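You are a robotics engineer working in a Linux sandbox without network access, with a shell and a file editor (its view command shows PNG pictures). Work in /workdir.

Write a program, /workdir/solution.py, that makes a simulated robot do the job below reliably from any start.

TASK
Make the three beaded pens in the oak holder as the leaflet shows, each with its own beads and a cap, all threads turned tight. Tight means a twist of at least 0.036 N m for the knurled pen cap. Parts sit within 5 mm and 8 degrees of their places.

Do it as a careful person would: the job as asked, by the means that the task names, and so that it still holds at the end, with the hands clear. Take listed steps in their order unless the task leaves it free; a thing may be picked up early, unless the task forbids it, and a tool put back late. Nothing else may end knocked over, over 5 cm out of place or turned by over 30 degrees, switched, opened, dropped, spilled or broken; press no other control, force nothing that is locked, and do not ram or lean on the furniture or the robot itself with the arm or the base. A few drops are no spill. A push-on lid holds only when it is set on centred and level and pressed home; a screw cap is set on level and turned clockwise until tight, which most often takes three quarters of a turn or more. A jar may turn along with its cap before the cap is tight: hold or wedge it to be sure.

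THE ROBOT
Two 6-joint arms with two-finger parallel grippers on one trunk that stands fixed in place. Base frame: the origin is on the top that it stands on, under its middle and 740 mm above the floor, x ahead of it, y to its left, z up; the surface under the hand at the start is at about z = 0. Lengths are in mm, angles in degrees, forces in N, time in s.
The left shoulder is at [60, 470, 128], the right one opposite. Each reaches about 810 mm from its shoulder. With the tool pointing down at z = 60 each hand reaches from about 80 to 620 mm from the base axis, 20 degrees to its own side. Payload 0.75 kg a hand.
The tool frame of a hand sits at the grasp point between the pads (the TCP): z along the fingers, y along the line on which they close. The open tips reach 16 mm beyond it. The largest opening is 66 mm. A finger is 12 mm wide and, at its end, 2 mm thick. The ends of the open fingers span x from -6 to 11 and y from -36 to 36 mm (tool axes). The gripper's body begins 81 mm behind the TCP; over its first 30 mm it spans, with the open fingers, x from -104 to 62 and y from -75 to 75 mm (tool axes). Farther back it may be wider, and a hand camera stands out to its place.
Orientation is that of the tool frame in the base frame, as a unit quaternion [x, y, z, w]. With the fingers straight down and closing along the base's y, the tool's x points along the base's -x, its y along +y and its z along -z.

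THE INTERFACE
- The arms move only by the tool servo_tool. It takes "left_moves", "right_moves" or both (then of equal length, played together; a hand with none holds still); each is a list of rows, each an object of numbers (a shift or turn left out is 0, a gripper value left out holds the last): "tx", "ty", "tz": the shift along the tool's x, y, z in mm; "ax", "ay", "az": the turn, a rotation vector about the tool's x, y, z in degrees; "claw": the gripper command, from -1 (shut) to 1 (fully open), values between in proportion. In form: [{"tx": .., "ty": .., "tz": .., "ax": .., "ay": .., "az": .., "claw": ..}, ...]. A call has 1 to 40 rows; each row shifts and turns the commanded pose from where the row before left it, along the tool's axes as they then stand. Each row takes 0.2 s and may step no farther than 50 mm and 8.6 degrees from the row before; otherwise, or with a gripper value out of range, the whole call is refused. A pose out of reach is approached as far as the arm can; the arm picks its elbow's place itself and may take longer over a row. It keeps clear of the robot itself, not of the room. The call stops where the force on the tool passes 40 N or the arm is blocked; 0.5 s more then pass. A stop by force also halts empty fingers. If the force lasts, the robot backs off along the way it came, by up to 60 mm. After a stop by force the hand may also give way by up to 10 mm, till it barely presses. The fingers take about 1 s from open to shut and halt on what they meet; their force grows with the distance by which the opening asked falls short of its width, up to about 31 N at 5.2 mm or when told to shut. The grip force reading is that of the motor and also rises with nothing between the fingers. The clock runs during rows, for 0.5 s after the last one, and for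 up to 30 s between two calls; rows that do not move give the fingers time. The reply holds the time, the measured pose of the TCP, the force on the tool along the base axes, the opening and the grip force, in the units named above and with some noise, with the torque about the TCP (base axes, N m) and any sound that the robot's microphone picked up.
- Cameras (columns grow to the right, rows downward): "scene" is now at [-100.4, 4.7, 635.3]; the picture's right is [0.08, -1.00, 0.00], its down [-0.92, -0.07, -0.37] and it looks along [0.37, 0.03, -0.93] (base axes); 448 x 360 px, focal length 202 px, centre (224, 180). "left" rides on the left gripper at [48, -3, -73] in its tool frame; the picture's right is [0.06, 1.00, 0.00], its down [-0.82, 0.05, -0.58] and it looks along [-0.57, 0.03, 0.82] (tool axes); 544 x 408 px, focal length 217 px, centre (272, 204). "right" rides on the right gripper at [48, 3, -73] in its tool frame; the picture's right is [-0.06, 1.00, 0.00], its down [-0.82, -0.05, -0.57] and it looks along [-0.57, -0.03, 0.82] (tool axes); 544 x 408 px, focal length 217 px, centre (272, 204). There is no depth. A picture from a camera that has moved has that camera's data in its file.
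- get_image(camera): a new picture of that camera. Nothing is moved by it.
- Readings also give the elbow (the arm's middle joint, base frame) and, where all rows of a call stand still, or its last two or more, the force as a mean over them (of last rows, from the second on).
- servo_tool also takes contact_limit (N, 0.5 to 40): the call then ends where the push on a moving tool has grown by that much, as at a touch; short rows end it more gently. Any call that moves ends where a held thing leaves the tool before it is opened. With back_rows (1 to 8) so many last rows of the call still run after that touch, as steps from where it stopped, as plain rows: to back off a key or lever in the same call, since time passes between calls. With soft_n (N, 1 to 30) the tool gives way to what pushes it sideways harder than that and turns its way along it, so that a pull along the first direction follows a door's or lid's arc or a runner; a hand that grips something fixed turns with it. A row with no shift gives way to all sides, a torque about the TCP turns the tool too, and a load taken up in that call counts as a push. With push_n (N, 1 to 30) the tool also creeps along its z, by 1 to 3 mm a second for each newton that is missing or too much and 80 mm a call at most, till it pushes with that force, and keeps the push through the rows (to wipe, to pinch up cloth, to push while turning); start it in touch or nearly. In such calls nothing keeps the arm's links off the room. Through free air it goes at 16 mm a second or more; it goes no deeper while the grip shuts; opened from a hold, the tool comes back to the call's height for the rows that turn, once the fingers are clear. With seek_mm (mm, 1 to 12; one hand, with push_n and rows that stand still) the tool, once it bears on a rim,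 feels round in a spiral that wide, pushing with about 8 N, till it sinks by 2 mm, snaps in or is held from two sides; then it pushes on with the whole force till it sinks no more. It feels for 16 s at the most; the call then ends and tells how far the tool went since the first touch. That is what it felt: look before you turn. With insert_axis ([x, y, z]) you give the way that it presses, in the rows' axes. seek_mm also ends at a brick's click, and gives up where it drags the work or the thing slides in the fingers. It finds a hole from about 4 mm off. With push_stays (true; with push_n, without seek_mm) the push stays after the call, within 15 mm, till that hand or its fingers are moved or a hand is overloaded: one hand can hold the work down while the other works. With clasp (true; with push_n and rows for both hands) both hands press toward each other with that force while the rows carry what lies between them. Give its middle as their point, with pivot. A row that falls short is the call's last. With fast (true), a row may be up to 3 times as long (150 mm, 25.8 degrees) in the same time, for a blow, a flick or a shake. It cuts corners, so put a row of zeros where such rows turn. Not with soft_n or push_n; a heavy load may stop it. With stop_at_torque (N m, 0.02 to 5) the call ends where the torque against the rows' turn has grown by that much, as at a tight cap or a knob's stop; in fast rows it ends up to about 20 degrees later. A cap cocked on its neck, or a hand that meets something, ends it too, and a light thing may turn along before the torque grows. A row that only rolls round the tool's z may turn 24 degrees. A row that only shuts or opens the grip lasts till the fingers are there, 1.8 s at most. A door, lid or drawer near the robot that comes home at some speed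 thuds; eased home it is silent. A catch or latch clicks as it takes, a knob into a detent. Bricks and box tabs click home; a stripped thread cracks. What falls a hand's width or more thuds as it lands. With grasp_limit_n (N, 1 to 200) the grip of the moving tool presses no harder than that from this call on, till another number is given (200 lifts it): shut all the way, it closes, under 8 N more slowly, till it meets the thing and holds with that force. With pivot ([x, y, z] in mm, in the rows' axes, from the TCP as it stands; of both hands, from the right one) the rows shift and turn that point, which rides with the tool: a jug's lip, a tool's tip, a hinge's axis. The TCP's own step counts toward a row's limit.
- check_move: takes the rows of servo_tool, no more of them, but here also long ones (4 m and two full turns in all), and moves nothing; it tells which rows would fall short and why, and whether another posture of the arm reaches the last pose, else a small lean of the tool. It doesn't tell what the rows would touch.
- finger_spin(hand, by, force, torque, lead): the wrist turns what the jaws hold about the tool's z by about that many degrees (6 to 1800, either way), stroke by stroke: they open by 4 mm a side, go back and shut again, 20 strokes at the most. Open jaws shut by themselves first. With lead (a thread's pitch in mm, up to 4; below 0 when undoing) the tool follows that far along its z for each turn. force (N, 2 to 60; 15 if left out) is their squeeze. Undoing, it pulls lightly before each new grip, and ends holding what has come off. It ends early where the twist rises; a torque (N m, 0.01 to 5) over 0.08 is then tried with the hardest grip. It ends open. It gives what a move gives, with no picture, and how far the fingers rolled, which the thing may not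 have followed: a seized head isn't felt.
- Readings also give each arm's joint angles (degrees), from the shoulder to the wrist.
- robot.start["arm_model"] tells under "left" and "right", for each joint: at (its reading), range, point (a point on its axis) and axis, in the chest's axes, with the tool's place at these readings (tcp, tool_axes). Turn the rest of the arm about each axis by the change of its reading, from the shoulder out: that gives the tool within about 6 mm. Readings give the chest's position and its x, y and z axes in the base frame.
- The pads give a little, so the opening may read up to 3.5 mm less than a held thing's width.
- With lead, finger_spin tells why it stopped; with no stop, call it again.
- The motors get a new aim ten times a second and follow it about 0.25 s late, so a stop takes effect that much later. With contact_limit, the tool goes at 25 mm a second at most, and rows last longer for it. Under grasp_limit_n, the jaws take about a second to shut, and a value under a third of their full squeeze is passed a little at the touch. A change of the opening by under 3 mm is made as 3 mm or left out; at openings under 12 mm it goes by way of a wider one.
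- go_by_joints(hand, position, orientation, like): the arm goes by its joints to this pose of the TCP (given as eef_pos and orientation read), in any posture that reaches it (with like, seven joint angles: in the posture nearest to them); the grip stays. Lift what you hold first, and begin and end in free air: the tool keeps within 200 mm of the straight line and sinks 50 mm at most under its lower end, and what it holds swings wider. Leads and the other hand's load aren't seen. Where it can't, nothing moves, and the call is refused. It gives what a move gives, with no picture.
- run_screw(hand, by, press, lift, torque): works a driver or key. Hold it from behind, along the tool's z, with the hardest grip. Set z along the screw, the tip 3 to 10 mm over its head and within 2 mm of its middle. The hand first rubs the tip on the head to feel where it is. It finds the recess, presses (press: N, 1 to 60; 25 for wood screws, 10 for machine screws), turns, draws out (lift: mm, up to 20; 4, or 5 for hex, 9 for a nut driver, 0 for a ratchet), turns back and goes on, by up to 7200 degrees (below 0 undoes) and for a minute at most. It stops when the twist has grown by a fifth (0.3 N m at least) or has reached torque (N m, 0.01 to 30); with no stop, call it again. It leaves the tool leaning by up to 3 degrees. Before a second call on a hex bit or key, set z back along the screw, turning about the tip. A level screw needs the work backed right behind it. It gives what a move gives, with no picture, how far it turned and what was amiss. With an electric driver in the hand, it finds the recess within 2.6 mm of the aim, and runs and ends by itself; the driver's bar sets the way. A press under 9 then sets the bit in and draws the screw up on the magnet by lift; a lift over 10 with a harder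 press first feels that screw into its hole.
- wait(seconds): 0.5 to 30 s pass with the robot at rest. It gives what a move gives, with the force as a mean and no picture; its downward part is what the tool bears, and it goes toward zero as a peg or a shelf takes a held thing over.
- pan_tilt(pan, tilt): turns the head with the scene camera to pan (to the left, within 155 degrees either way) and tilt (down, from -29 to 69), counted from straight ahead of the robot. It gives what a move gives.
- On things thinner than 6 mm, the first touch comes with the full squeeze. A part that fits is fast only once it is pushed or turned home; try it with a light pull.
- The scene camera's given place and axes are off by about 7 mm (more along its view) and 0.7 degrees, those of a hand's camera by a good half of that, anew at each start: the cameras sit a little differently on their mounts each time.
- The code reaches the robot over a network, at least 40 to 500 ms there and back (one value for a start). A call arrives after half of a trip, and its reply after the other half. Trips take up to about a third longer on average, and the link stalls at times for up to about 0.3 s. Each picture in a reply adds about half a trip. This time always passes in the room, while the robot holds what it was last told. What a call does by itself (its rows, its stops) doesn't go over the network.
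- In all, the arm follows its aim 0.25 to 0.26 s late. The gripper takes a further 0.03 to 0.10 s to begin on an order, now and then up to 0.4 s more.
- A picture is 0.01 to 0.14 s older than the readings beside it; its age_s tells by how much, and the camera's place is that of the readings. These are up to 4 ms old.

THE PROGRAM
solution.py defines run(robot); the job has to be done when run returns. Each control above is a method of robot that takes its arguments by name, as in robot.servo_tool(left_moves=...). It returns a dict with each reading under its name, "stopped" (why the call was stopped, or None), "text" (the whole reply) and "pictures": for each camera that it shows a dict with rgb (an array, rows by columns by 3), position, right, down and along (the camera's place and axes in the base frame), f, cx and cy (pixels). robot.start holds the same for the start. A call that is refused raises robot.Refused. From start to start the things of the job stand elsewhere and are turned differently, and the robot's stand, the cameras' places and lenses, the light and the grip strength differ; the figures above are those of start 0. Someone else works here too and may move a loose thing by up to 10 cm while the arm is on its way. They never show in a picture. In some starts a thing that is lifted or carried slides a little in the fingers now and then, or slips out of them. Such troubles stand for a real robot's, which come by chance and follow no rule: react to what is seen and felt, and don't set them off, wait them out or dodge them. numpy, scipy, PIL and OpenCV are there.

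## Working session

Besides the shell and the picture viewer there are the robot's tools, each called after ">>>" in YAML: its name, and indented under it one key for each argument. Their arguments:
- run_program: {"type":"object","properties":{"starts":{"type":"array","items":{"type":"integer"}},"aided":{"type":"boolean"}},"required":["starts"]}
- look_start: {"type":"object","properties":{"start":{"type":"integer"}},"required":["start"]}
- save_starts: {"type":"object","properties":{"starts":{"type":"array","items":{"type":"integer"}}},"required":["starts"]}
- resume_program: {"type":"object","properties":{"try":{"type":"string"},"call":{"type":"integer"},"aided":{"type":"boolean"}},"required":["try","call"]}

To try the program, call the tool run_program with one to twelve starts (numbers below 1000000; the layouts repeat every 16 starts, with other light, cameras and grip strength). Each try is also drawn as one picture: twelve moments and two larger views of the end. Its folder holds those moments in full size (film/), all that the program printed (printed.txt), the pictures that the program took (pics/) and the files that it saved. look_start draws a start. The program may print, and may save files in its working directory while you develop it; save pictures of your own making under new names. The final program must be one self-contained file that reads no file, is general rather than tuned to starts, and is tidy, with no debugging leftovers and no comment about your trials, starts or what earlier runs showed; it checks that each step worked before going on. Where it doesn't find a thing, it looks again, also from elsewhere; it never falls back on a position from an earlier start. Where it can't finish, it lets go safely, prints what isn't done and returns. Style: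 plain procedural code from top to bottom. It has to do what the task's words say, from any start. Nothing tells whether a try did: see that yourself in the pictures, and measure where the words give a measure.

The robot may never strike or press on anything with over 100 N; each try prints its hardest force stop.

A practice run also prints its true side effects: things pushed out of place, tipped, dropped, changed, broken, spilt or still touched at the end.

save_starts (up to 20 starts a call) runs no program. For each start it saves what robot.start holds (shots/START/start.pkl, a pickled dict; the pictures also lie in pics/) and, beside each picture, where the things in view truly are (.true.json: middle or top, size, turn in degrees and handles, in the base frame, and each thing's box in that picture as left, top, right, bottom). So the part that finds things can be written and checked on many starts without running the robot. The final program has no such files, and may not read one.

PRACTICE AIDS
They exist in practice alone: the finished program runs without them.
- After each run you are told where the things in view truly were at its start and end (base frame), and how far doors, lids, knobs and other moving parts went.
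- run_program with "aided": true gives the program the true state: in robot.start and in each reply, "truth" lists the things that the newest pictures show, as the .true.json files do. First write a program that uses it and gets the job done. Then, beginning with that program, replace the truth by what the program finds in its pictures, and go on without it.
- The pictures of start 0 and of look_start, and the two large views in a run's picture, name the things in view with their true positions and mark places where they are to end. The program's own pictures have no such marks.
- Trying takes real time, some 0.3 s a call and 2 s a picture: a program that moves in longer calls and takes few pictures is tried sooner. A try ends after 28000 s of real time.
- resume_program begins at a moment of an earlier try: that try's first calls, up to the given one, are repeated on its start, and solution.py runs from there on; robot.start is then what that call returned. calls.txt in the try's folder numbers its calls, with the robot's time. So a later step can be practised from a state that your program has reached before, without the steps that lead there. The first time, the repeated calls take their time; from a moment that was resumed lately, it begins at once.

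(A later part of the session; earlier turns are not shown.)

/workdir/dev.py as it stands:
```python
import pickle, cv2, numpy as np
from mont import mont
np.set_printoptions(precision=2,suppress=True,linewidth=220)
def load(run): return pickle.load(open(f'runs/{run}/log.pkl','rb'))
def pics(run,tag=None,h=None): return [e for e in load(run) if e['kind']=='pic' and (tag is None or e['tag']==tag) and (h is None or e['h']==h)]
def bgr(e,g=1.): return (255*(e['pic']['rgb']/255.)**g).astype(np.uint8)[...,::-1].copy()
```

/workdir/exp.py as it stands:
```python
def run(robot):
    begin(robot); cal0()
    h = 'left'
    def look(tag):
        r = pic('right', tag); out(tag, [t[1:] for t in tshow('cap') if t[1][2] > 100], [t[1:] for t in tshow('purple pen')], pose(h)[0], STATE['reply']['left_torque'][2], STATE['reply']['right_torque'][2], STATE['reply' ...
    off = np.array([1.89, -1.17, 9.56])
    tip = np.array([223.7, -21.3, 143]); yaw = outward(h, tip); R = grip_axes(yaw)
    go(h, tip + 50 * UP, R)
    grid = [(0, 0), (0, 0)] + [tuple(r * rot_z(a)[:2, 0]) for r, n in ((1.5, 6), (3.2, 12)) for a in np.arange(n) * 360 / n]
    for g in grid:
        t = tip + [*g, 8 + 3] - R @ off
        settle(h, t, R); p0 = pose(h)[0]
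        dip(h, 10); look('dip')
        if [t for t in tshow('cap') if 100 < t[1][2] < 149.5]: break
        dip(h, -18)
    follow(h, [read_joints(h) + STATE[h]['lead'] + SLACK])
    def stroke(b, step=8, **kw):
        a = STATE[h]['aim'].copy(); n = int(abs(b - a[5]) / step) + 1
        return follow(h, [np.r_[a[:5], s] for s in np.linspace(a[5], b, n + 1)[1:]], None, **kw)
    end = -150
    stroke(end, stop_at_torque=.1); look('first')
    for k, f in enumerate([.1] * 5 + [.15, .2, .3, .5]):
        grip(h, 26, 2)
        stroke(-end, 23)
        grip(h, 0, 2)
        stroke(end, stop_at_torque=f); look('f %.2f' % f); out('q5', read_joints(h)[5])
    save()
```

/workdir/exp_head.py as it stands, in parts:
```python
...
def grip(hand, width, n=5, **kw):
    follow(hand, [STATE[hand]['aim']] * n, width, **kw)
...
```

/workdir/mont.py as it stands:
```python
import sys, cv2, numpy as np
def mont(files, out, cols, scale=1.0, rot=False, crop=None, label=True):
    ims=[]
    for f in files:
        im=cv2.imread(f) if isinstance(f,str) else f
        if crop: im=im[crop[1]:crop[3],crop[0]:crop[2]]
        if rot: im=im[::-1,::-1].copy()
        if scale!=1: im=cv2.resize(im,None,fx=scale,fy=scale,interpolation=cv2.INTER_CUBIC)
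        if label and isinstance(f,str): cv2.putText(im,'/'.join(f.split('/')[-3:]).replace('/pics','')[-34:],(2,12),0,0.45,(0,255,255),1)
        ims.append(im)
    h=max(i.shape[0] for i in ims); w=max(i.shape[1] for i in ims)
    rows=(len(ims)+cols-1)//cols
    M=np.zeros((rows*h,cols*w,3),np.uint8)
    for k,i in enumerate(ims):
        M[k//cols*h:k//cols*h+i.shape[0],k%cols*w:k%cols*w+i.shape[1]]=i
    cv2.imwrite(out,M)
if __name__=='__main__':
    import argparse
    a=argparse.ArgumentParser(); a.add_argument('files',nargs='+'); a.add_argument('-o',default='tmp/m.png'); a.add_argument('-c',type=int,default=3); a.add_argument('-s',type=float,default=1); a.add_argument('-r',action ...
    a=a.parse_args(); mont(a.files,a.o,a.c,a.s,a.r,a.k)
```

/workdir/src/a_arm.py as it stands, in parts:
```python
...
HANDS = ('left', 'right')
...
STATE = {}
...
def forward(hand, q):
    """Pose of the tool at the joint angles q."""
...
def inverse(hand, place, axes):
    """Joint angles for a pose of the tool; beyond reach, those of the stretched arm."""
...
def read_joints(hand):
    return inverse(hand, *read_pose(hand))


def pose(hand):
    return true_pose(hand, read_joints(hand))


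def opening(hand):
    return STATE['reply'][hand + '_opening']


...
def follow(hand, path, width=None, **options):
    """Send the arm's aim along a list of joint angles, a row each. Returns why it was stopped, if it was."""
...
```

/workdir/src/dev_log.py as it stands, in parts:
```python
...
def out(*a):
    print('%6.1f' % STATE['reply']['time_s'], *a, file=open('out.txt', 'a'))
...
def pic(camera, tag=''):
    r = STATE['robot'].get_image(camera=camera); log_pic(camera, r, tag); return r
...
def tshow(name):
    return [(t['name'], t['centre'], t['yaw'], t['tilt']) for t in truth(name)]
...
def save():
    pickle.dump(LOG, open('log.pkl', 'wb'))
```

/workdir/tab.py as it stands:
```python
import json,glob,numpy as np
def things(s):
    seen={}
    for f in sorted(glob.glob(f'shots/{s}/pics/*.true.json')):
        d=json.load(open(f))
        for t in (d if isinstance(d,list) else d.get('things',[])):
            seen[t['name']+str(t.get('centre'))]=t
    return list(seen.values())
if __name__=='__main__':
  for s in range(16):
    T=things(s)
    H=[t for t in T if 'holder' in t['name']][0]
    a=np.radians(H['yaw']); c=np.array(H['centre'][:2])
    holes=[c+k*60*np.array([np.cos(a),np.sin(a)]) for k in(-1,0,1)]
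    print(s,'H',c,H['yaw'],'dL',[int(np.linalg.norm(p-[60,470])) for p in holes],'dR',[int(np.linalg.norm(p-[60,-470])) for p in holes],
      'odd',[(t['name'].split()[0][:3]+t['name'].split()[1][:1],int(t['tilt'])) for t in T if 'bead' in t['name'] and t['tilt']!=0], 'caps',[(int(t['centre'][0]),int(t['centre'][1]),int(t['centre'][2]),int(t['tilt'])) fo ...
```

>>> resume_program:
  try: "013_start0"
  call: 119
  aided: true

```text
start 0: the program ran to its end; ended at 380 s after 58 calls; force stops 0; side effects: bp pen purple is still touched; picture: runs/017_start0/film.png
truly, at the start (base frame, mm): oak pen holder middle [284.0, -17.0, 23.0], turned -175.0 degrees; pink pen blank middle [363.0, 225.0, 82.0], turned -94.0 degrees; purple round bead middle [323.0, -270.0, 16.0], turned 143.0 degrees; white cube bead middle [396.0, -215.0, 16.0], turned -116.0 degrees; orange faceted bead middle [182.0, -293.0, 16.0], turned 152.0 degrees; teal pen blank middle [370.0, 345.0, 82.0], turned -94.0 degrees; yellow cube bead middle [422.0, -310.0, 16.0], turned -155.0 degrees; black round bead middle [377.0, -176.0, 16.0], turned -142.0 degrees; purple pen blank middle [367.0, 285.0, 82.0], turned -94.0 degrees; pink round bead middle [258.0, -182.0, 16.0], turned 67.0 degrees; blue cube bead middle [264.0, -127.0, 16.0], turned 49.0 degrees; brown round bead middle [305.0, -196.0, 16.0], turned -90.0 degrees; bead board middle [305.0, -224.0, 7.0], turned -90.0 degrees; brown round bead middle [375.0, -252.0, 16.0], turned -90.0 degrees; brown round bead middle [235.0, -251.0, 16.0], turned -90.0 degrees; pen blank board middle [307.0, 289.0, 23.0], turned -94.0 degrees
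truly, at the end (base frame, mm): oak pen holder middle [280.0, -4.0, 23.0], turned -162.0 degrees; pink pen blank middle [337.0, 16.0, 74.0], turned -148.0 degrees; orange faceted bead middle [182.0, -293.0, 16.0], turned 152.0 degrees; teal pen blank middle [280.0, -3.0, 74.0], turned -147.0 degrees; purple pen blank middle [223.0, -21.0, 75.0], turned -15.0 degrees; knurled pen cap middle [256.0, 320.0, 16.0], turned -178.0 degrees; knurled pen cap middle [223.0, -18.0, 146.0], turned -81.0 degrees; bead board middle [305.0, -224.0, 7.0], turned -90.0 degrees; beaded pen leaflet middle [563.0, -59.0, 133.0], turned -88.0 degrees; pen blank board middle [302.0, 293.0, 23.0], turned -93.0 degrees
```

```bash
cd /workdir && sed 's/knurled pen //; s/ pen blank//' runs/017_start0/out.txt | cut -c1-300
```

```text
 219.9 settle 7 [-0.15 -3.15  8.77] [ 0.18 -0.01  0.25]
 221.7 dip [([225.0, -22.0, 148.0], 123.0, 0)] [([225.0, -23.0, 74.0], -171.0, 0)] [225.08 -24.13 156.9 ] -0.01 0.05 31.2 12.9 lag -0.21
 229.4 first [([226.0, -26.0, 148.0], -25.0, 1)] [([225.0, -24.0, 74.0], -171.0, 2)] [223.29 -23.34 156.66] 0.12 0.01 31.3 12.9 lag -0.76
 246.7 f 0.10 [([225.0, -24.0, 147.0], 35.0, 1)] [([225.0, -23.0, 74.0], -171.0, 1)] [224.59 -23.94 156.26] 0.1 0.02 31.0 12.9 lag -0.88
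 246.7 q5 -149.12036497021663
 264.1 f 0.10 [([225.0, -25.0, 147.0], 95.0, 1)] [([225.0, -23.0, 74.0], -172.0, 1)] [223.99 -23.54 156.16] 0.1 -0.01 30.7 13.1 lag -0.95
 264.1 q5 -149.05181921202166
 281.6 f 0.10 [([225.0, -24.0, 146.0], 155.0, 1)] [([225.0, -23.0, 74.0], -172.0, 1)] [224.39 -23.24 156.66] 0.12 0.04 31.1 12.9 lag -1.11
 281.6 q5 -148.88875342473898
 304.2    text: stopped in row 34 (left hand): the held thing left the tool; the commanded pose is now the measured one
 304.2 f 0.10 [([221.0, -24.0, 146.0], -42.0, 2)] [([223.0, -23.0, 74.0], 16.0, 2)] [231.3  -21.95 157.81] 0.12 0.09 24.3 0.0 lag 0.00
 304.2 q5 -111.25540541192193
 320.0    text: stopped in row 19 (left hand): the torque grew by the amount asked; the commanded pose is now the measured one
 320.0 f 0.10 [([226.0, -20.0, 146.0], -68.0, 2)] [([225.0, -23.0, 75.0], -4.0, 2)] [228.08 -24.04 158.18] -0.16 -0.02 31.3 13.1 lag 0.00
 320.0 q5 10.105500827466834
 329.1    text: stopped in row 5 (left hand): the held thing left the tool; the commanded pose is now the measured one
 329.1 f 0.15 [([228.0, -21.0, 146.0], -69.0, 2)] [([226.0, -23.0, 75.0], -3.0, 2)] [220.06 -27.74 158.55] -0.1 0.02 24.1 0.0 lag 0.00
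 329.1 q5 118.415291677942
 345.6 f 0.20 [([228.0, -26.0, 146.0], -66.0, 2)] [([226.0, -25.0, 74.0], 0.0, 2)] [216.65 -28.74 158.75] 0.08 0.03 23.6 0.0 lag -0.27
 345.6 q5 -149.7333066835065
 362.3 f 0.30 [([225.0, -24.0, 146.0], -71.0, 1)] [([224.0, -23.0, 75.0], -5.0, 1)] [217.35 -29.44 159.35] 0.12 -0.04 21.4 0.0 lag -0.57
 362.3 q5 -149.43472535384305
 378.8 f 0.50 [([223.0, -17.0, 146.0], -81.0, 2)] [([223.0, -21.0, 75.0], -15.0, 2)] [218.36 -28.24 159.05] 0.11 -0.08 21.7 0.0 lag -0.95
 378.8 q5 -149.04913996554114
```

```bash
cd /workdir && python3 - <<'E'
s=open('exp.py').read()
i=s.index("    end = -150")
s=s[:i]+'''    end = -150; left = 1080 - 25 - (read_joints(h)[5] - end)
    stroke(end); look('first')
    while left > 0:
        grip(h, 26, 2); stroke(150, 23); grip(h, 0, 2)
        d = min(left, 300); stroke(150 - d); left -= d; look('coarse')
    for k in range(22):
        stroke(STATE[h]['aim'][5] - (5 if k < 12 else 8))
        T = [STATE['reply']['left_torque'][2]]; U = [STATE['reply']['right_torque'][2]]
        for j in range(3):
            follow(h, [STATE[h]['aim']]); T.append(STATE['reply']['left_torque'][2]); U.append(STATE['reply']['right_torque'][2])
        pic('right', 'fine')
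        out([t[2] for t in tshow('cap') if t[1][2] > 100], [t[2] for t in tshow('purple pen')], [t[2] for t in tshow('holder')], pose(h)[0], np.array(T), np.array(U), opening(h), opening('right'), 'lag %.2f' % (STATE[h]['aim'][5] - STATE['reply']['left_joint angles'][6]))
    save()
'''
open('exp.py','w').write(s)
E
cat src/a_arm.py src/dev_log.py exp_head.py exp.py > solution.py
```

```text
(no output)
```

>>> resume_program:
  try: "013_start0"
  call: 119
  aided: true

```text
start 0: the program ran to its end; ended at 405 s after 143 calls; force stops 0; side effects: bp pen purple is still touched; bp cap2 is still touched; picture: runs/018_start0/film.png
truly, at the start (base frame, mm): oak pen holder middle [284.0, -17.0, 23.0], turned -175.0 degrees; pink pen blank middle [363.0, 225.0, 82.0], turned -94.0 degrees; purple round bead middle [323.0, -270.0, 16.0], turned 143.0 degrees; white cube bead middle [396.0, -215.0, 16.0], turned -116.0 degrees; orange faceted bead middle [182.0, -293.0, 16.0], turned 152.0 degrees; teal pen blank middle [370.0, 345.0, 82.0], turned -94.0 degrees; yellow cube bead middle [422.0, -310.0, 16.0], turned -155.0 degrees; black round bead middle [377.0, -176.0, 16.0], turned -142.0 degrees; purple pen blank middle [367.0, 285.0, 82.0], turned -94.0 degrees; pink round bead middle [258.0, -182.0, 16.0], turned 67.0 degrees; blue cube bead middle [264.0, -127.0, 16.0], turned 49.0 degrees; brown round bead middle [305.0, -196.0, 16.0], turned -90.0 degrees; bead board middle [305.0, -224.0, 7.0], turned -90.0 degrees; brown round bead middle [375.0, -252.0, 16.0], turned -90.0 degrees; brown round bead middle [235.0, -251.0, 16.0], turned -90.0 degrees; pen blank board middle [307.0, 289.0, 23.0], turned -94.0 degrees
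truly, at the end (base frame, mm): oak pen holder middle [285.0, -17.0, 23.0], turned -175.0 degrees; orange faceted bead middle [182.0, -293.0, 16.0], turned 152.0 degrees; teal pen blank middle [285.0, -17.0, 74.0], turned -161.0 degrees; purple pen blank middle [225.0, -23.0, 74.0], turned 83.0 degrees; knurled pen cap middle [256.0, 320.0, 16.0], turned -178.0 degrees; knurled pen cap middle [226.0, -25.0, 146.0], turned 17.0 degrees; bead board middle [305.0, -224.0, 7.0], turned -90.0 degrees; beaded pen leaflet middle [563.0, -59.0, 133.0], turned -88.0 degrees; pen blank board middle [302.0, 293.0, 23.0], turned -93.0 degrees
```

```bash
cd /workdir && sed 's/knurled pen //; s/ pen blank//' runs/018_start0/out.txt | cut -c1-300
```

```text
 219.9 settle 7 [-0.15 -3.15  8.77] [ 0.18 -0.01  0.25]
 221.7 dip [([225.0, -22.0, 148.0], 123.0, 0)] [([225.0, -23.0, 74.0], -171.0, 0)] [225.08 -24.13 156.9 ] -0.01 0.05 31.2 12.9 lag -0.21
 228.2 first [([225.0, -26.0, 148.0], -26.0, 1)] [([225.0, -24.0, 74.0], -171.0, 1)] [223.29 -23.84 156.46] 0.09 -0.03 30.7 12.9 lag -0.67
 244.7 coarse [([225.0, -23.0, 147.0], 35.0, 1)] [([225.0, -23.0, 74.0], -171.0, 1)] [224.29 -23.14 156.56] 0.13 0.04 30.6 12.9 lag -0.90
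 261.1 coarse [([225.0, -24.0, 147.0], 95.0, 1)] [([225.0, -23.0, 74.0], -172.0, 1)] [224.49 -23.34 156.17] 0.09 0.0 31.2 13.1 lag -1.28
 277.7 coarse [([225.0, -24.0, 146.0], 155.0, 1)] [([225.0, -23.0, 74.0], -173.0, 1)] [224.69 -23.54 155.46] 0.07 0.03 31.2 12.9 lag -0.98
 286.5 coarse [([225.0, -24.0, 146.0], 149.0, 1)] [([225.0, -23.0, 74.0], -173.0, 1)] [224.29 -23.94 155.76] 0.1 -0.07 30.9 12.9 lag -1.26
 291.6 [144.0] [-173.0] [-175.0] [223.99 -23.74 155.96] [0.11 0.11 0.1  0.09] [-0.08 -0.06 -0.06 -0.05] 12.9 9.2 lag -1.27
 296.9 [139.0] [-173.0] [-175.0] [224.08 -24.44 155.66] [0.14 0.14 0.11 0.11] [-0.03  0.01  0.02  0.04] 12.9 9.2 lag -0.97
 302.1 [134.0] [-173.0] [-175.0] [223.88 -24.04 155.75] [0.16 0.13 0.15 0.14] [ 0.   -0.03 -0.01 -0.03] 12.9 9.2 lag -0.87
 307.4 [129.0] [-174.0] [-175.0] [223.79 -23.94 155.66] [0.17 0.15 0.12 0.14] [-0.03 -0.02 -0.02 -0.02] 12.9 9.2 lag -1.07
 312.7 [124.0] [-174.0] [-175.0] [223.88 -24.34 155.36] [0.14 0.15 0.09 0.1 ] [-0.07  0.04  0.02  0.01] 12.9 9.7 lag -1.07
 318.0 [119.0] [-174.0] [-175.0] [223.59 -23.74 155.56] [0.17 0.17 0.2  0.15] [-0.03 -0.03 -0.06 -0.02] 12.9 9.7 lag -1.07
 323.2 [115.0] [-178.0] [-175.0] [223.68 -24.03 155.45] [0.19 0.17 0.16 0.18] [-0.12 -0.05 -0.05 -0.02] 12.9 9.7 lag -1.07
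 328.4 [112.0] [178.0] [-175.0] [223.59 -23.03 156.14] [0.23 0.23 0.24 0.17] [-0.1  -0.1  -0.13 -0.12] 12.9 9.7 lag -1.27
 333.8 [108.0] [174.0] [-175.0] [223.78 -24.04 155.96] [0.17 0.14 0.14 0.11] [-0.04  0.    0.   -0.02] 12.9 9.4 lag -1.27
 339.1 [103.0] [169.0] [-175.0] [223.69 -23.94 155.75] [0.17 0.16 0.11 0.13] [-0.19 -0.11  0.01  0.02] 12.9 9.4 lag -0.97
 344.3 [98.0] [164.0] [-175.0] [223.59 -23.94 155.65] [0.15 0.19 0.17 0.13] [-0.17 -0.05 -0.02 -0.08] 12.9 9.7 lag -1.07
 349.8 [93.0] [160.0] [-175.0] [223.89 -23.34 155.66] [0.1  0.09 0.11 0.1 ] [ 0.   -0.02 -0.06 -0.07] 12.9 9.7 lag -1.07
 355.3 [86.0] [152.0] [-175.0] [223.79 -23.94 155.36] [0.18 0.18 0.18 0.11] [-0.12 -0.01  0.03  0.02] 12.9 9.2 lag -1.07
 360.9 [78.0] [144.0] [-175.0] [224.19 -23.83 155.35] [0.2  0.22 0.19 0.18] [-0.09 -0.06 -0.08 -0.11] 13.1 9.7 lag -1.27
 366.3 [71.0] [137.0] [-175.0] [223.69 -23.54 155.75] [0.17 0.11 0.14 0.17] [-0.07  0.   -0.04  0.  ] 13.1 9.2 lag -1.27
 371.8 [63.0] [129.0] [-175.0] [223.79 -23.83 155.25] [0.19 0.18 0.16 0.15] [-0.09 -0.01 -0.06 -0.06] 13.1 9.7 lag -1.07
 377.2 [56.0] [122.0] [-175.0] [223.69 -23.43 155.64] [0.28 0.26 0.21 0.18] [-0.1  -0.04 -0.08 -0.1 ] 13.1 9.7 lag -1.37
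 382.6 [48.0] [114.0] [-175.0] [223.99 -23.53 155.25] [0.25 0.16 0.2  0.19] [-0.26 -0.13 -0.12 -0.06] 13.1 9.7 lag -0.97
 388.2 [40.0] [107.0] [-175.0] [224.29 -23.33 155.36] [0.22 0.23 0.17 0.23] [-0.12 -0.14 -0.16 -0.13] 13.1 9.7 lag -1.17
 393.7 [33.0] [99.0] [-175.0] [224.09 -23.13 155.55] [0.16 0.16 0.1  0.11] [-0.05 -0.09 -0.08 -0.09] 13.1 9.2 lag -1.17
 399.1 [25.0] [91.0] [-175.0] [224.39 -23.43 155.46] [0.22 0.23 0.21 0.19] [-0.17 -0.11 -0.16 -0.1 ] 13.1 9.7 lag -0.87
 404.5 [17.0] [83.0] [-175.0] [224.39 -23.03 155.55] [0.23 0.2  0.17 0.17] [-0.22 -0.11 -0.07 -0.06] 13.1 9.2 lag -1.07
```

```bash
cd /workdir
cat an4.py | head -70; cat an3.py | head -60
```

```text
from vis0 import *
from dev import *
RC={'left':np.array([[.059,-.8168,-.5738],[.9983,.0484,.034],[0,-.575,.8182]]),'right':np.array([[-.059,-.8168,-.5738],[.9983,-.0484,-.034],[0,-.575,.8182]])}
RC={h:Rot.from_matrix(RC[h]).as_matrix() for h in RC}
def cam(h,p,r=(0,0,0)): return dict(p=np.array(p,float),R=rv(r)@RC[h],f=217.1,c=np.array([271.5,203.5]))
c=cam('left',[47.6,-2.9,-71.4],[.16,-.44,0])
def ray(x,y): u=np.array([544-x/1.5-.5,408-y/1.5-.5]); return c['R']@np.r_[(u-c['c'])/c['f'],1]
def tri(a,b):
    A=np.c_[ray(*a),-ray(*b)]; t=np.linalg.lstsq(A,[0,33-16.45,0],rcond=None)[0]; return c['p']+t[0]*ray(*a)-[0,33,0]
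A=tri((299,333),(352,335)); B=tri((291,362),(347,365)); print(A,B)
def line(a,b,a2,b2):
    d=np.cross(np.cross(ray(*a),ray(*b)),np.cross(ray(*a2),ray(*b2))); return d/-d[2]
d1=line((299,333),(190,20),(352,335),(281,12)); d2=line((291,362),(30,262),(347,365),(99,266)); print(d1,d2)
d2=np.array([.15,.52,-1]); A=np.array([-1.1,0,15]); B=np.array([8.3,.5,16]); d1=np.array([-.373,.105,-1])
known={(0,'left'):([47.6,-2.9,-71.4],[.16,-.44,0]),(0,'right'):([46.57,4.01,-70.57],[-.13,.05,0]),(14,'left'):([47.05,-7.18,-80.22],[.05,-.1,0]),(11,'left'):([48.86,-1.43,-76.35],[-.12,-.08,0]),(11,'right'):([52.5,3.5,-82.17],[-.44,.16,0])}
def model(g,o):
    A,B=g[:3],g[3:6]; d1=np.r_[g[6:8],-1]; d2=np.r_[g[8:10],-1]
    E=[seg(A+(B-A)*.1,B-(B-A)*.1,A+d2*10,6),seg(A+d1*1,A+d1*50,B+d2*20,25),seg(B+d2*2,B+d2*40,A+d1*20,25)]
    P,T,I=[np.concatenate([e[k] for e in E]) for k in range(3)]
    P=P+[0,o/2,0]; I=I+[0,o/2,0]; m=[1,-1,1]
    return np.r_[P,P*m],np.r_[T,T*m],np.r_[I,I*m]
D=[]
for (s,h) in known:
    E=pics(f'005_start{s}','cal',h)
    D.append(((s,h),66,np.percentile([e['pic']['rgb'].mean(2) for e in E],85,axis=0)))
    for e in pics(f'005_start{s}','claw',h)[1:4]: D.append(((s,h),e['r'][h+'_opening'],e['pic']['rgb'].mean(2)))
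keys=list(known)
x=np.r_[A,B,d1[:2],d2[:2],np.zeros(6*len(keys)),0]
def cm(x,k): i=10+6*keys.index(k); return cam(k[1],known[k][0]+x[i:i+3],known[k][1]+x[i+3:i+6])
for reach in (6,4,2,2,2,2):
    O=[]
    for k,o,im in D:
        c=cm(x,k); P,T,I=model(x,o); uv=project(c,P); t=project(c,P+T*.1)-uv
        n=t[:,::-1]*[1,-1]/np.linalg.norm(t,axis=1,keepdims=True); n*=np.sign(((uv-project(c,I))*n).sum(1))[:,None]
        e,ok=find_edges(-im,uv,n,reach,30); ok&=(uv>3).all(1)&(uv<[540,404]).all(1); O.append((e,n,ok))
    def res(x): return np.concatenate([((project(cm(x,k),model(x,o)[0])-e)*n).sum(1)[ok]-0*x[-1] for (k,o,im),(e,n,ok) in zip(D,O)]+[x[10:-1]*np.tile([1,1,.5,3,3,.5],len(keys))])
    o=least_squares(res,x,loss='soft_l1',f_scale=reach/8); x=o.x
    print(np.round(x[:10],3).tolist(),x[-1],np.median(np.abs(o.fun)),np.percentile(np.abs(o.fun),90))
print(x[10:-1].reshape(-1,6))
k,o,im=D[0]; im=cv2.cvtColor(cv2.resize(im.astype(np.uint8),None,fx=3,fy=3),8)
for p in project(cm(x,k),model(x,o)[0]): cv2.circle(im,tuple((p*3+1).round().astype(int)),2,(0,255,0),-1)
e=pics('005_start0','cal','left')[3]
mont([im[300:900,400:1200],cv2.resize(bgr(e)[60:180,180:340],None,fx=5,fy=5,interpolation=0)],'tmp/a.png',2,1,True)
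from vis0 import *
from dev import *
ALL=pickle.load(open('tmp/all.pkl','rb'))
TR={0:(284,-17,-175),14:(261,51,-45),11:(300,75,-58)}
def grav(q):
    a=np.radians([q[1]+11.3,q[1]+q[2],q[1]+q[2]+q[4]]); return np.sin(a)
for k in ALL:
    s,h=k
    if k==(14,'right'): continue
    D=[]
    for r,pic,c,obs in ALL[k]:
        p,R=np.array(r[h+'_eef_pos']),Rot.from_quat(r[h+'_orientation']).as_matrix()
        g=mkcam(pic)
        D.append([p,R,R.T@g['R'],g,obs,c])
    Rc=Rot.from_matrix([d[2] for d in D]).mean().as_matrix()
    A=np.concatenate([np.c_[d[1],np.eye(3)] for d in D]); b=np.concatenate([d[3]['p']-d[0] for d in D])
    x=np.linalg.lstsq(A,b,rcond=None)[0]; pc=x[:3]; cb=x[3:]
    print(k,'pc',pc,'base off',cb,'sd',(A@x-b).reshape(-1,3).std(0),'rot sd',np.std([Rot.from_matrix(Rc.T@d[2]).as_rotvec(degrees=True) for d in D],0), np.round(Rc,4).tolist())
    for d in D:
        R=d[3]['R']@Rc.T; d[0]=ik(h,d[3]['p']-cb-R@pc,R); o=d[4]; o['ki']=(o['kind']=='red')+2*(o['kind']=='dark')
    Rh=Rz(TR[s][2]); ph=np.array([*TR[s][:2],0])
    def cam(x,d):
        q=d[0]; dq=x[:6].copy()
        g=grav(q); dq+=[0,x[16]*(g[0]*1+g[1]*.6+g[2]*.2),x[17]*(g[1]+g[2]*.3),0,x[18]*g[2],0]
        p,R=fk(h,q+dq); RH=Rh@Rz(x[12])
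        return dict(d[3],p=RH.T@(p+R@(pc+x[6:9])-ph-[x[13],x[14],x[25]]),R=RH.T@R@rv(x[9:12])@Rc,f=217.1+x[15],c=d[3]['c']+x[22:24])
    def proj(x,d):
        c=cam(x,d); u=(project(c,d[4]['P'])-c['c'])/c['f']
        return u*(1+x[24]/100*(u**2).sum(1,keepdims=True))*c['f']+c['c']
    def res(y):
        x=np.zeros(26); x[idx]=y
        out=[((proj(x,d)-d[4]['e'])*d[4]['n']).sum(1)-x[19:22][d[4]['ki']] for i,d in enumerate(D)]
        return np.r_[np.concatenate(out),x[9:12]/.5,x[13:15]/.1]
    base=list(range(15))+[19,20,21]
    for idx in (base,base+[15],base+[15,16,17,18],base+[15,22,23,24],list(range(26))):
        o=least_squares(res,np.zeros(len(idx)),loss='soft_l1',f_scale=.3); x=np.zeros(26); x[idx]=o.x
        print('  ',x[:6],x[6:9]+pc,x[9:12],'f',x[15:16],'g',x[16:19],'b',x[19:22],'c,k,z',x[22:],'res %.2f %.2f'%(np.median(np.abs(o.fun)),np.percentile(np.abs(o.fun),90)))
```

```bash
cd /workdir && python3 - <<'E'
from tab import *
for s in range(16):
    T=things(s)
    g=lambda n:[(t['centre'][:2],t['yaw']) for t in T if n in t['name']][:1]
    B=np.array([t['centre'] for t in T if t['name'].endswith('bead') and 'brown' not in t['name']])
    print(s,'leaf',g('leaflet'),'pb',g('blank board'),'bb',g('bead board'),'H',g('holder'),'shirt',g('shirt')[0][0] if g('shirt') else '', 'beads x',B[:,0].min(),B[:,0].max(),'y',B[:,1].min(),B[:,1].max())
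print([t for t in T if 'leaflet' in t['name']], set(t['name'] for s in range(16) for t in things(s)))
E
```

```text
0 leaf [] pb [([307.0, 289.0], -94.0)] bb [([305.0, -224.0], -90.0)] H [([284.0, -17.0], -175.0)] shirt  beads x 182.0 422.0 y -310.0 -127.0
1 leaf [] pb [([319.0, 273.0], -94.0)] bb [] H [([346.0, 15.0], 55.0)] shirt  beads x 130.0 429.0 y -383.0 -127.0
2 leaf [] pb [([355.0, 251.0], -88.0)] bb [] H [([271.0, -31.0], 178.0)] shirt  beads x 206.0 454.0 y -328.0 -153.0
3 leaf [] pb [] bb [] H [([321.0, 45.0], 169.0)] shirt  beads x 130.0 411.0 y -370.0 -121.0
4 leaf [([618.0, 4.0], -89.0)] pb [([360.0, 265.0], -88.0)] bb [([345.0, -230.0], -90.0)] H [([380.0, 21.0], 155.0)] shirt  beads x 233.0 505.0 y -314.0 -141.0
5 leaf [] pb [] bb [([345.0, -280.0], -90.0)] H [([333.0, -11.0], -41.0)] shirt  beads x 122.0 483.0 y -348.0 -132.0
6 leaf [([603.0, -83.0], -89.0)] pb [([345.0, 230.0], -90.0)] bb [([345.0, -280.0], -90.0)] H [([370.0, -7.0], 61.0)] shirt  beads x 194.0 464.0 y -384.0 -151.0
7 leaf [] pb [] bb [([345.0, -280.0], -90.0)] H [([314.0, -65.0], -160.0)] shirt  beads x 192.0 495.0 y -367.0 -156.0
8 leaf [] pb [] bb [] H [([283.0, 47.0], -174.0)] shirt  beads x 146.0 458.0 y -353.0 -110.0
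9 leaf [] pb [([345.0, 180.0], -90.0)] bb [] H [([283.0, -85.0], 26.0)] shirt  beads x 246.0 499.0 y -473.0 -233.0
10 leaf [] pb [] bb [] H [([258.0, 94.0], -139.0)] shirt  beads x 79.0 420.0 y -300.0 -113.0
11 leaf [] pb [([345.0, 330.0], -90.0)] bb [([345.0, -180.0], -90.0)] H [([300.0, 75.0], -58.0)] shirt  beads x 218.0 470.0 y -316.0 -61.0
12 leaf [] pb [] bb [] H [([327.0, 53.0], -23.0)] shirt  beads x 141.0 530.0 y -325.0 -86.0
13 leaf [([612.0, 29.0], -87.0)] pb [([345.0, 280.0], -90.0)] bb [([345.0, -230.0], -90.0)] H [([383.0, 60.0], -36.0)] shirt  beads x 235.0 448.0 y -375.0 -83.0
14 leaf [] pb [] bb [] H [([261.0, 51.0], -45.0)] shirt  beads x 151.0 470.0 y -337.0 -127.0
15 leaf [] pb [] bb [([345.0, -180.0], -90.0)] H [([403.0, 31.0], -10.0)] shirt  beads x 258.0 506.0 y -323.0 -76.0
[] {'orange faceted bead', 'white cube bead', 'brown round bead', 'bead board', 'black round bead', 'pen blank board', 'red faceted bead', 'beaded pen leaflet', 'green faceted bead', 'purple round bead', 'purple pen blank', 'knurled pen cap', 'blue cube bead', 'teal pen blank', 'pink pen blank', 'pink round bead', 'oak pen holder', 'yellow cube bead'}
```

```bash
cd /workdir && python3 - <<'E'
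from dev import *
import sys; sys.path.insert(0,'src')
from a_arm import *
for run in ('018_start0','008_start9'):
  L=load(run)
  for h in HANDS:
    R=[e['r'] for e in L if e['kind']=='move']
    if len(R)<20: continue
    Q=np.array([np.delete(r[h+'_joint angles'],2) for r in R]); I=np.array([inverse(h,np.array(r[h+'_eef_pos']),Rotation.from_quat(r[h+'_orientation']).as_matrix()) for r in R])
    P=np.array([r[h+'_eef_pos'] for r in R]); F=np.array([forward(h,q)[0] for q in Q])
    print(h,'ik-read',(I-Q).mean(0),(I-Q).std(0),'fk-pos',(F-P).mean(0),(F-P).std(0))
    print(np.c_[Q,I,P][-8:])
E
```

```text
left ik-read [ 0.02 -0.11  0.07 -0.03  0.04  0.05] [0.04 0.05 0.09 0.05 0.09 0.05] fk-pos [ 0.18 -0.37 -0.66] [0.26 0.22 0.33]
[[ 71.5   34.3   53.1    0.4   92.3   13.2   71.46  34.21  53.23   0.34  92.26  13.32 223.9  -22.5  155.8 ]
 [ 71.5   34.3   53.1    0.4   92.3   13.    71.47  34.2   53.24   0.34  92.25  12.98 223.8  -22.5  155.8 ]
 [ 71.5   34.3   53.1    0.4   92.3   13.    71.47  34.2   53.24   0.34  92.25  12.98 223.8  -22.5  155.8 ]
 [ 71.5   34.4   53.1    0.4   92.3   12.9   71.47  34.2   53.24   0.34  92.25  12.98 223.8  -22.5  155.8 ]
 [ 71.5   34.4   53.     0.4   92.6    5.2   71.43  34.3   53.03   0.41  92.64   5.28 223.7  -21.9  156.  ]
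 [ 71.4   34.4   53.1    0.4   92.5    5.2   71.47  34.27  53.11   0.34  92.5    5.15 223.7  -22.1  155.9 ]
 [ 71.4   34.4   53.1    0.4   92.5    5.1   71.46  34.28  53.09   0.34  92.51   5.14 223.8  -22.1  155.9 ]
 [ 71.4   34.3   53.1    0.4   92.5    5.1   71.46  34.28  53.09   0.34  92.51   5.14 223.8  -22.1  155.9 ]]
right ik-read [-0.04 -0.12  0.13  0.03  0.04  0.01] [0.04 0.04 0.04 0.11 0.06 0.09] fk-pos [ 0.06  0.54 -0.43] [0.19 0.14 0.3 ]
[[  53.2    21.2   125.4   115.5    50.7  -148.1    53.21   21.09  125.54  115.58   50.68 -148.12  220.4   -22.5    66.7 ]
 [  53.2    21.2   125.4   115.5    50.7  -148.1    53.21   21.09  125.54  115.58   50.68 -148.12  220.4   -22.5    66.7 ]
 [  53.2    21.2   125.4   115.5    50.7  -148.1    53.21   21.09  125.54  115.58   50.68 -148.12  220.4   -22.5    66.7 ]
 [  53.2    21.2   125.4   115.5    50.7  -148.1    53.21   21.09  125.54  115.58   50.68 -148.12  220.4   -22.5    66.7 ]
 [  53.2    21.2   125.4   115.5    50.7  -148.1    53.21   21.07  125.54  115.57   50.68 -148.1   220.4   -22.5    66.8 ]
 [  53.2    21.2   125.4   115.5    50.7  -148.1    53.2    21.06  125.56  115.56   50.69 -148.11  220.4   -22.6    66.8 ]
 [  53.2    21.2   125.4   115.5    50.7  -148.1    53.2    21.08  125.56  115.58   50.69 -148.13  220.4   -22.6    66.7 ]
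 [  53.2    21.2   125.4   115.5    50.7  -148.1    53.2    21.08  125.56  115.58   50.69 -148.13  220.4   -22.6    66.7 ]]
```

```bash
cd /workdir; ls; ls src runs; cat src/a_arm.py
```

```text
an1.py
an2.py
an3.py
an4.py
an5.py
an6.py
dev.py
exp.py
exp_head.py
kin.py
lib0.py
lib1.py
mont.py
pics
runs
shots
solution.py
src
start0
tab.py
tmp
v.py
vis0.py
runs:
002_start1
003_start0
004_start0
004_start14
004_start9
005_start0
005_start11
005_start14
006_start9
007_start9
008_start0
008_start9
009_start0
010_start0
011_start0
012_start0
013_start0
014_start0
015_start0
016_start0
017_start0
018_start0

src:
a_arm.py
dev_log.py
import cv2
import numpy as np
from scipy import ndimage
from scipy.optimize import least_squares
from scipy.spatial.transform import Rotation

# ---------------------------------------------------------------- the arms

HANDS = ('left', 'right')
SIDE = {'left': 1, 'right': -1}
SHOULDER = {h: np.array([60., 470 * SIDE[h], 128]) for h in HANDS}
LOWEST = np.array([-150., -95, 24, -160, 15, -166])
HIGHEST = np.array([150., 75, 165, 160, 120, 166])
UP = np.array([0., 0, 1])
DOWN = np.diag([-1., 1, -1])
STATE = {}


class Trouble(Exception):
    """A step did not work."""


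def turn(vector):
    return Rotation.from_rotvec(vector, degrees=True).as_matrix()


def turn_of(matrix):
    return Rotation.from_matrix(matrix).as_rotvec(degrees=True)


def rot_y(angle):
    c, s = np.cos(np.radians(angle)), np.sin(np.radians(angle))
    return np.array([[c, 0, s], [0, 1, 0], [-s, 0, c]])


def rot_z(angle):
    c, s = np.cos(np.radians(angle)), np.sin(np.radians(angle))
    return np.array([[c, -s, 0], [s, c, 0], [0, 0, 1]])


def norm(v):
    return np.linalg.norm(v, axis=-1)


def unit(v):
    return v / np.maximum(norm(v), 1e-9)[..., None]


def heading(v):
    return np.degrees(np.arctan2(v[1], v[0]))


def wrap(angle):
    return (angle + 180) % 360 - 180


def grip_axes(yaw, lean=0.):
    """Fingers down, closing across the heading yaw, their tips leaning towards it."""
    return rot_z(yaw) @ rot_y(-lean) @ DOWN


def outward(hand, place):
    return heading(place[:2] - SHOULDER[hand][:2])


def forward(hand, q):
    """Pose of the tool at the joint angles q."""
    s = -SIDE[hand]
    axes = rot_z(s * q[0]) @ rot_y(q[1])
    place = SHOULDER[hand] + axes @ [60, 0, 300]
    axes = axes @ rot_y(q[2])
    place = place + axes[:, 2] * 300
    axes = axes @ rot_z(s * q[3]) @ rot_y(q[4]) @ rot_z(s * q[5])
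    return place + axes[:, 2] * 200, axes


def inverse(hand, place, axes):
    """Joint angles for a pose of the tool; beyond reach, those of the stretched arm."""
    s = -SIDE[hand]
    wrist = place - axes[:, 2] * 200 - SHOULDER[hand]
    span, upper, bend = norm(wrist), np.hypot(60, 300), heading([300, 60])
    elbow = np.degrees(np.arccos(np.clip((span ** 2 - upper ** 2 - 300 ** 2) / (600 * upper), -1, 1)))
    lift = np.degrees(np.arccos(np.clip((span ** 2 + upper ** 2 - 300 ** 2) / (2 * upper * span), -1, 1)))
    q1, q2 = heading([wrist[2], norm(wrist[:2])]) - lift - bend, elbow + bend
    m = (rot_z(heading(wrist)) @ rot_y(q1 + q2)).T @ axes
    q3, q4, q5 = heading(m[:, 2]), np.degrees(np.arccos(np.clip(m[2, 2], -1, 1))), heading([-m[2, 0], m[2, 1]])
    return np.array([s * heading(wrist), q1, q2, s * q3, q4, s * q5])


def joints_for(hand, place, axes):
    """The joint readings at which the tool truly has this pose."""
    arm = STATE[hand]
    return inverse(hand, place - arm['shift'], axes) - arm['zero']


def reaches(hand, place, axes):
    q = joints_for(hand, place, axes)
    return bool((q > LOWEST).all() and (q < HIGHEST).all())


def true_pose(hand, q):
    place, axes = forward(hand, q + STATE[hand]['zero'])
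    return place + STATE[hand]['shift'], axes


def read_pose(hand):
    reply = STATE['reply']
    return np.array(reply[hand + '_eef_pos'], float), Rotation.from_quat(reply[hand + '_orientation']).as_matrix()


def read_joints(hand):
    return inverse(hand, *read_pose(hand))


def pose(hand):
    return true_pose(hand, read_joints(hand))


def opening(hand):
    return STATE['reply'][hand + '_opening']


def claw(width):
    return float(np.clip(width / 33 - 1, -1, 1))


def follow(hand, path, width=None, **options):
    """Send the arm's aim along a list of joint angles, a row each. Returns why it was stopped, if it was."""
    arm, rows = STATE[hand], []
    place, axes = forward(hand, arm['aim'])
    for q in path:
        next_place, next_axes = forward(hand, q)
        step = np.r_[axes.T @ (next_place - place), turn_of(axes.T @ next_axes)]
        rows.append(dict(zip(('tx', 'ty', 'tz', 'ax', 'ay', 'az'), map(float, step))))
        if width is not None:
            rows[-1]['claw'] = claw(width)
        place, axes = next_place, next_axes
    for first in range(0, len(rows), 40):
        STATE['reply'] = STATE['robot'].servo_tool(**{hand + '_moves': rows[first:first + 40]}, **options)
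        log_move(hand, path[-1])  #DEV
        if STATE['reply']['stopped']:
            arm['aim'] = read_joints(hand)
            return STATE['reply']['stopped']
    arm['aim'] = path[-1]


def straight(hand, start, end, step):
    """Joint angles along the straight way of the tool between two sets of joint angles."""
    (p0, r0), (p1, r1) = forward(hand, start), forward(hand, end)
    swing = turn_of(r0.T @ r1)
    count = int(max(norm(p1 - p0) / step, norm(swing) / 7)) + 1
    return [inverse(hand, p0 + (p1 - p0) * t, r0 @ turn(swing * t)) for t in np.arange(1, count + 1) / count]


def by_joints(hand, start, end):
    """Joint angles along the way on which all joints turn evenly, with a soft start and end."""
    for count in range(2, 200):
        t = np.arange(count + 1) / count
        path = [start + (end - start) * s for s in t - np.sin(2 * np.pi * t) / (5 * np.pi)]
        poses = [forward(hand, q) for q in path]
        if all(norm(b[0] - a[0]) < 40 and np.trace(a[1].T @ b[1]) > 2.98 for a, b in zip(poses, poses[1:])):
            return path[1:]


def begin(robot):
    STATE.update(robot=robot, reply=robot.start)
    for hand in HANDS:
        STATE[hand] = dict(zero=np.zeros(6), shift=np.zeros(3), lead=np.zeros(6))
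        STATE[hand]['aim'] = read_joints(hand)
```

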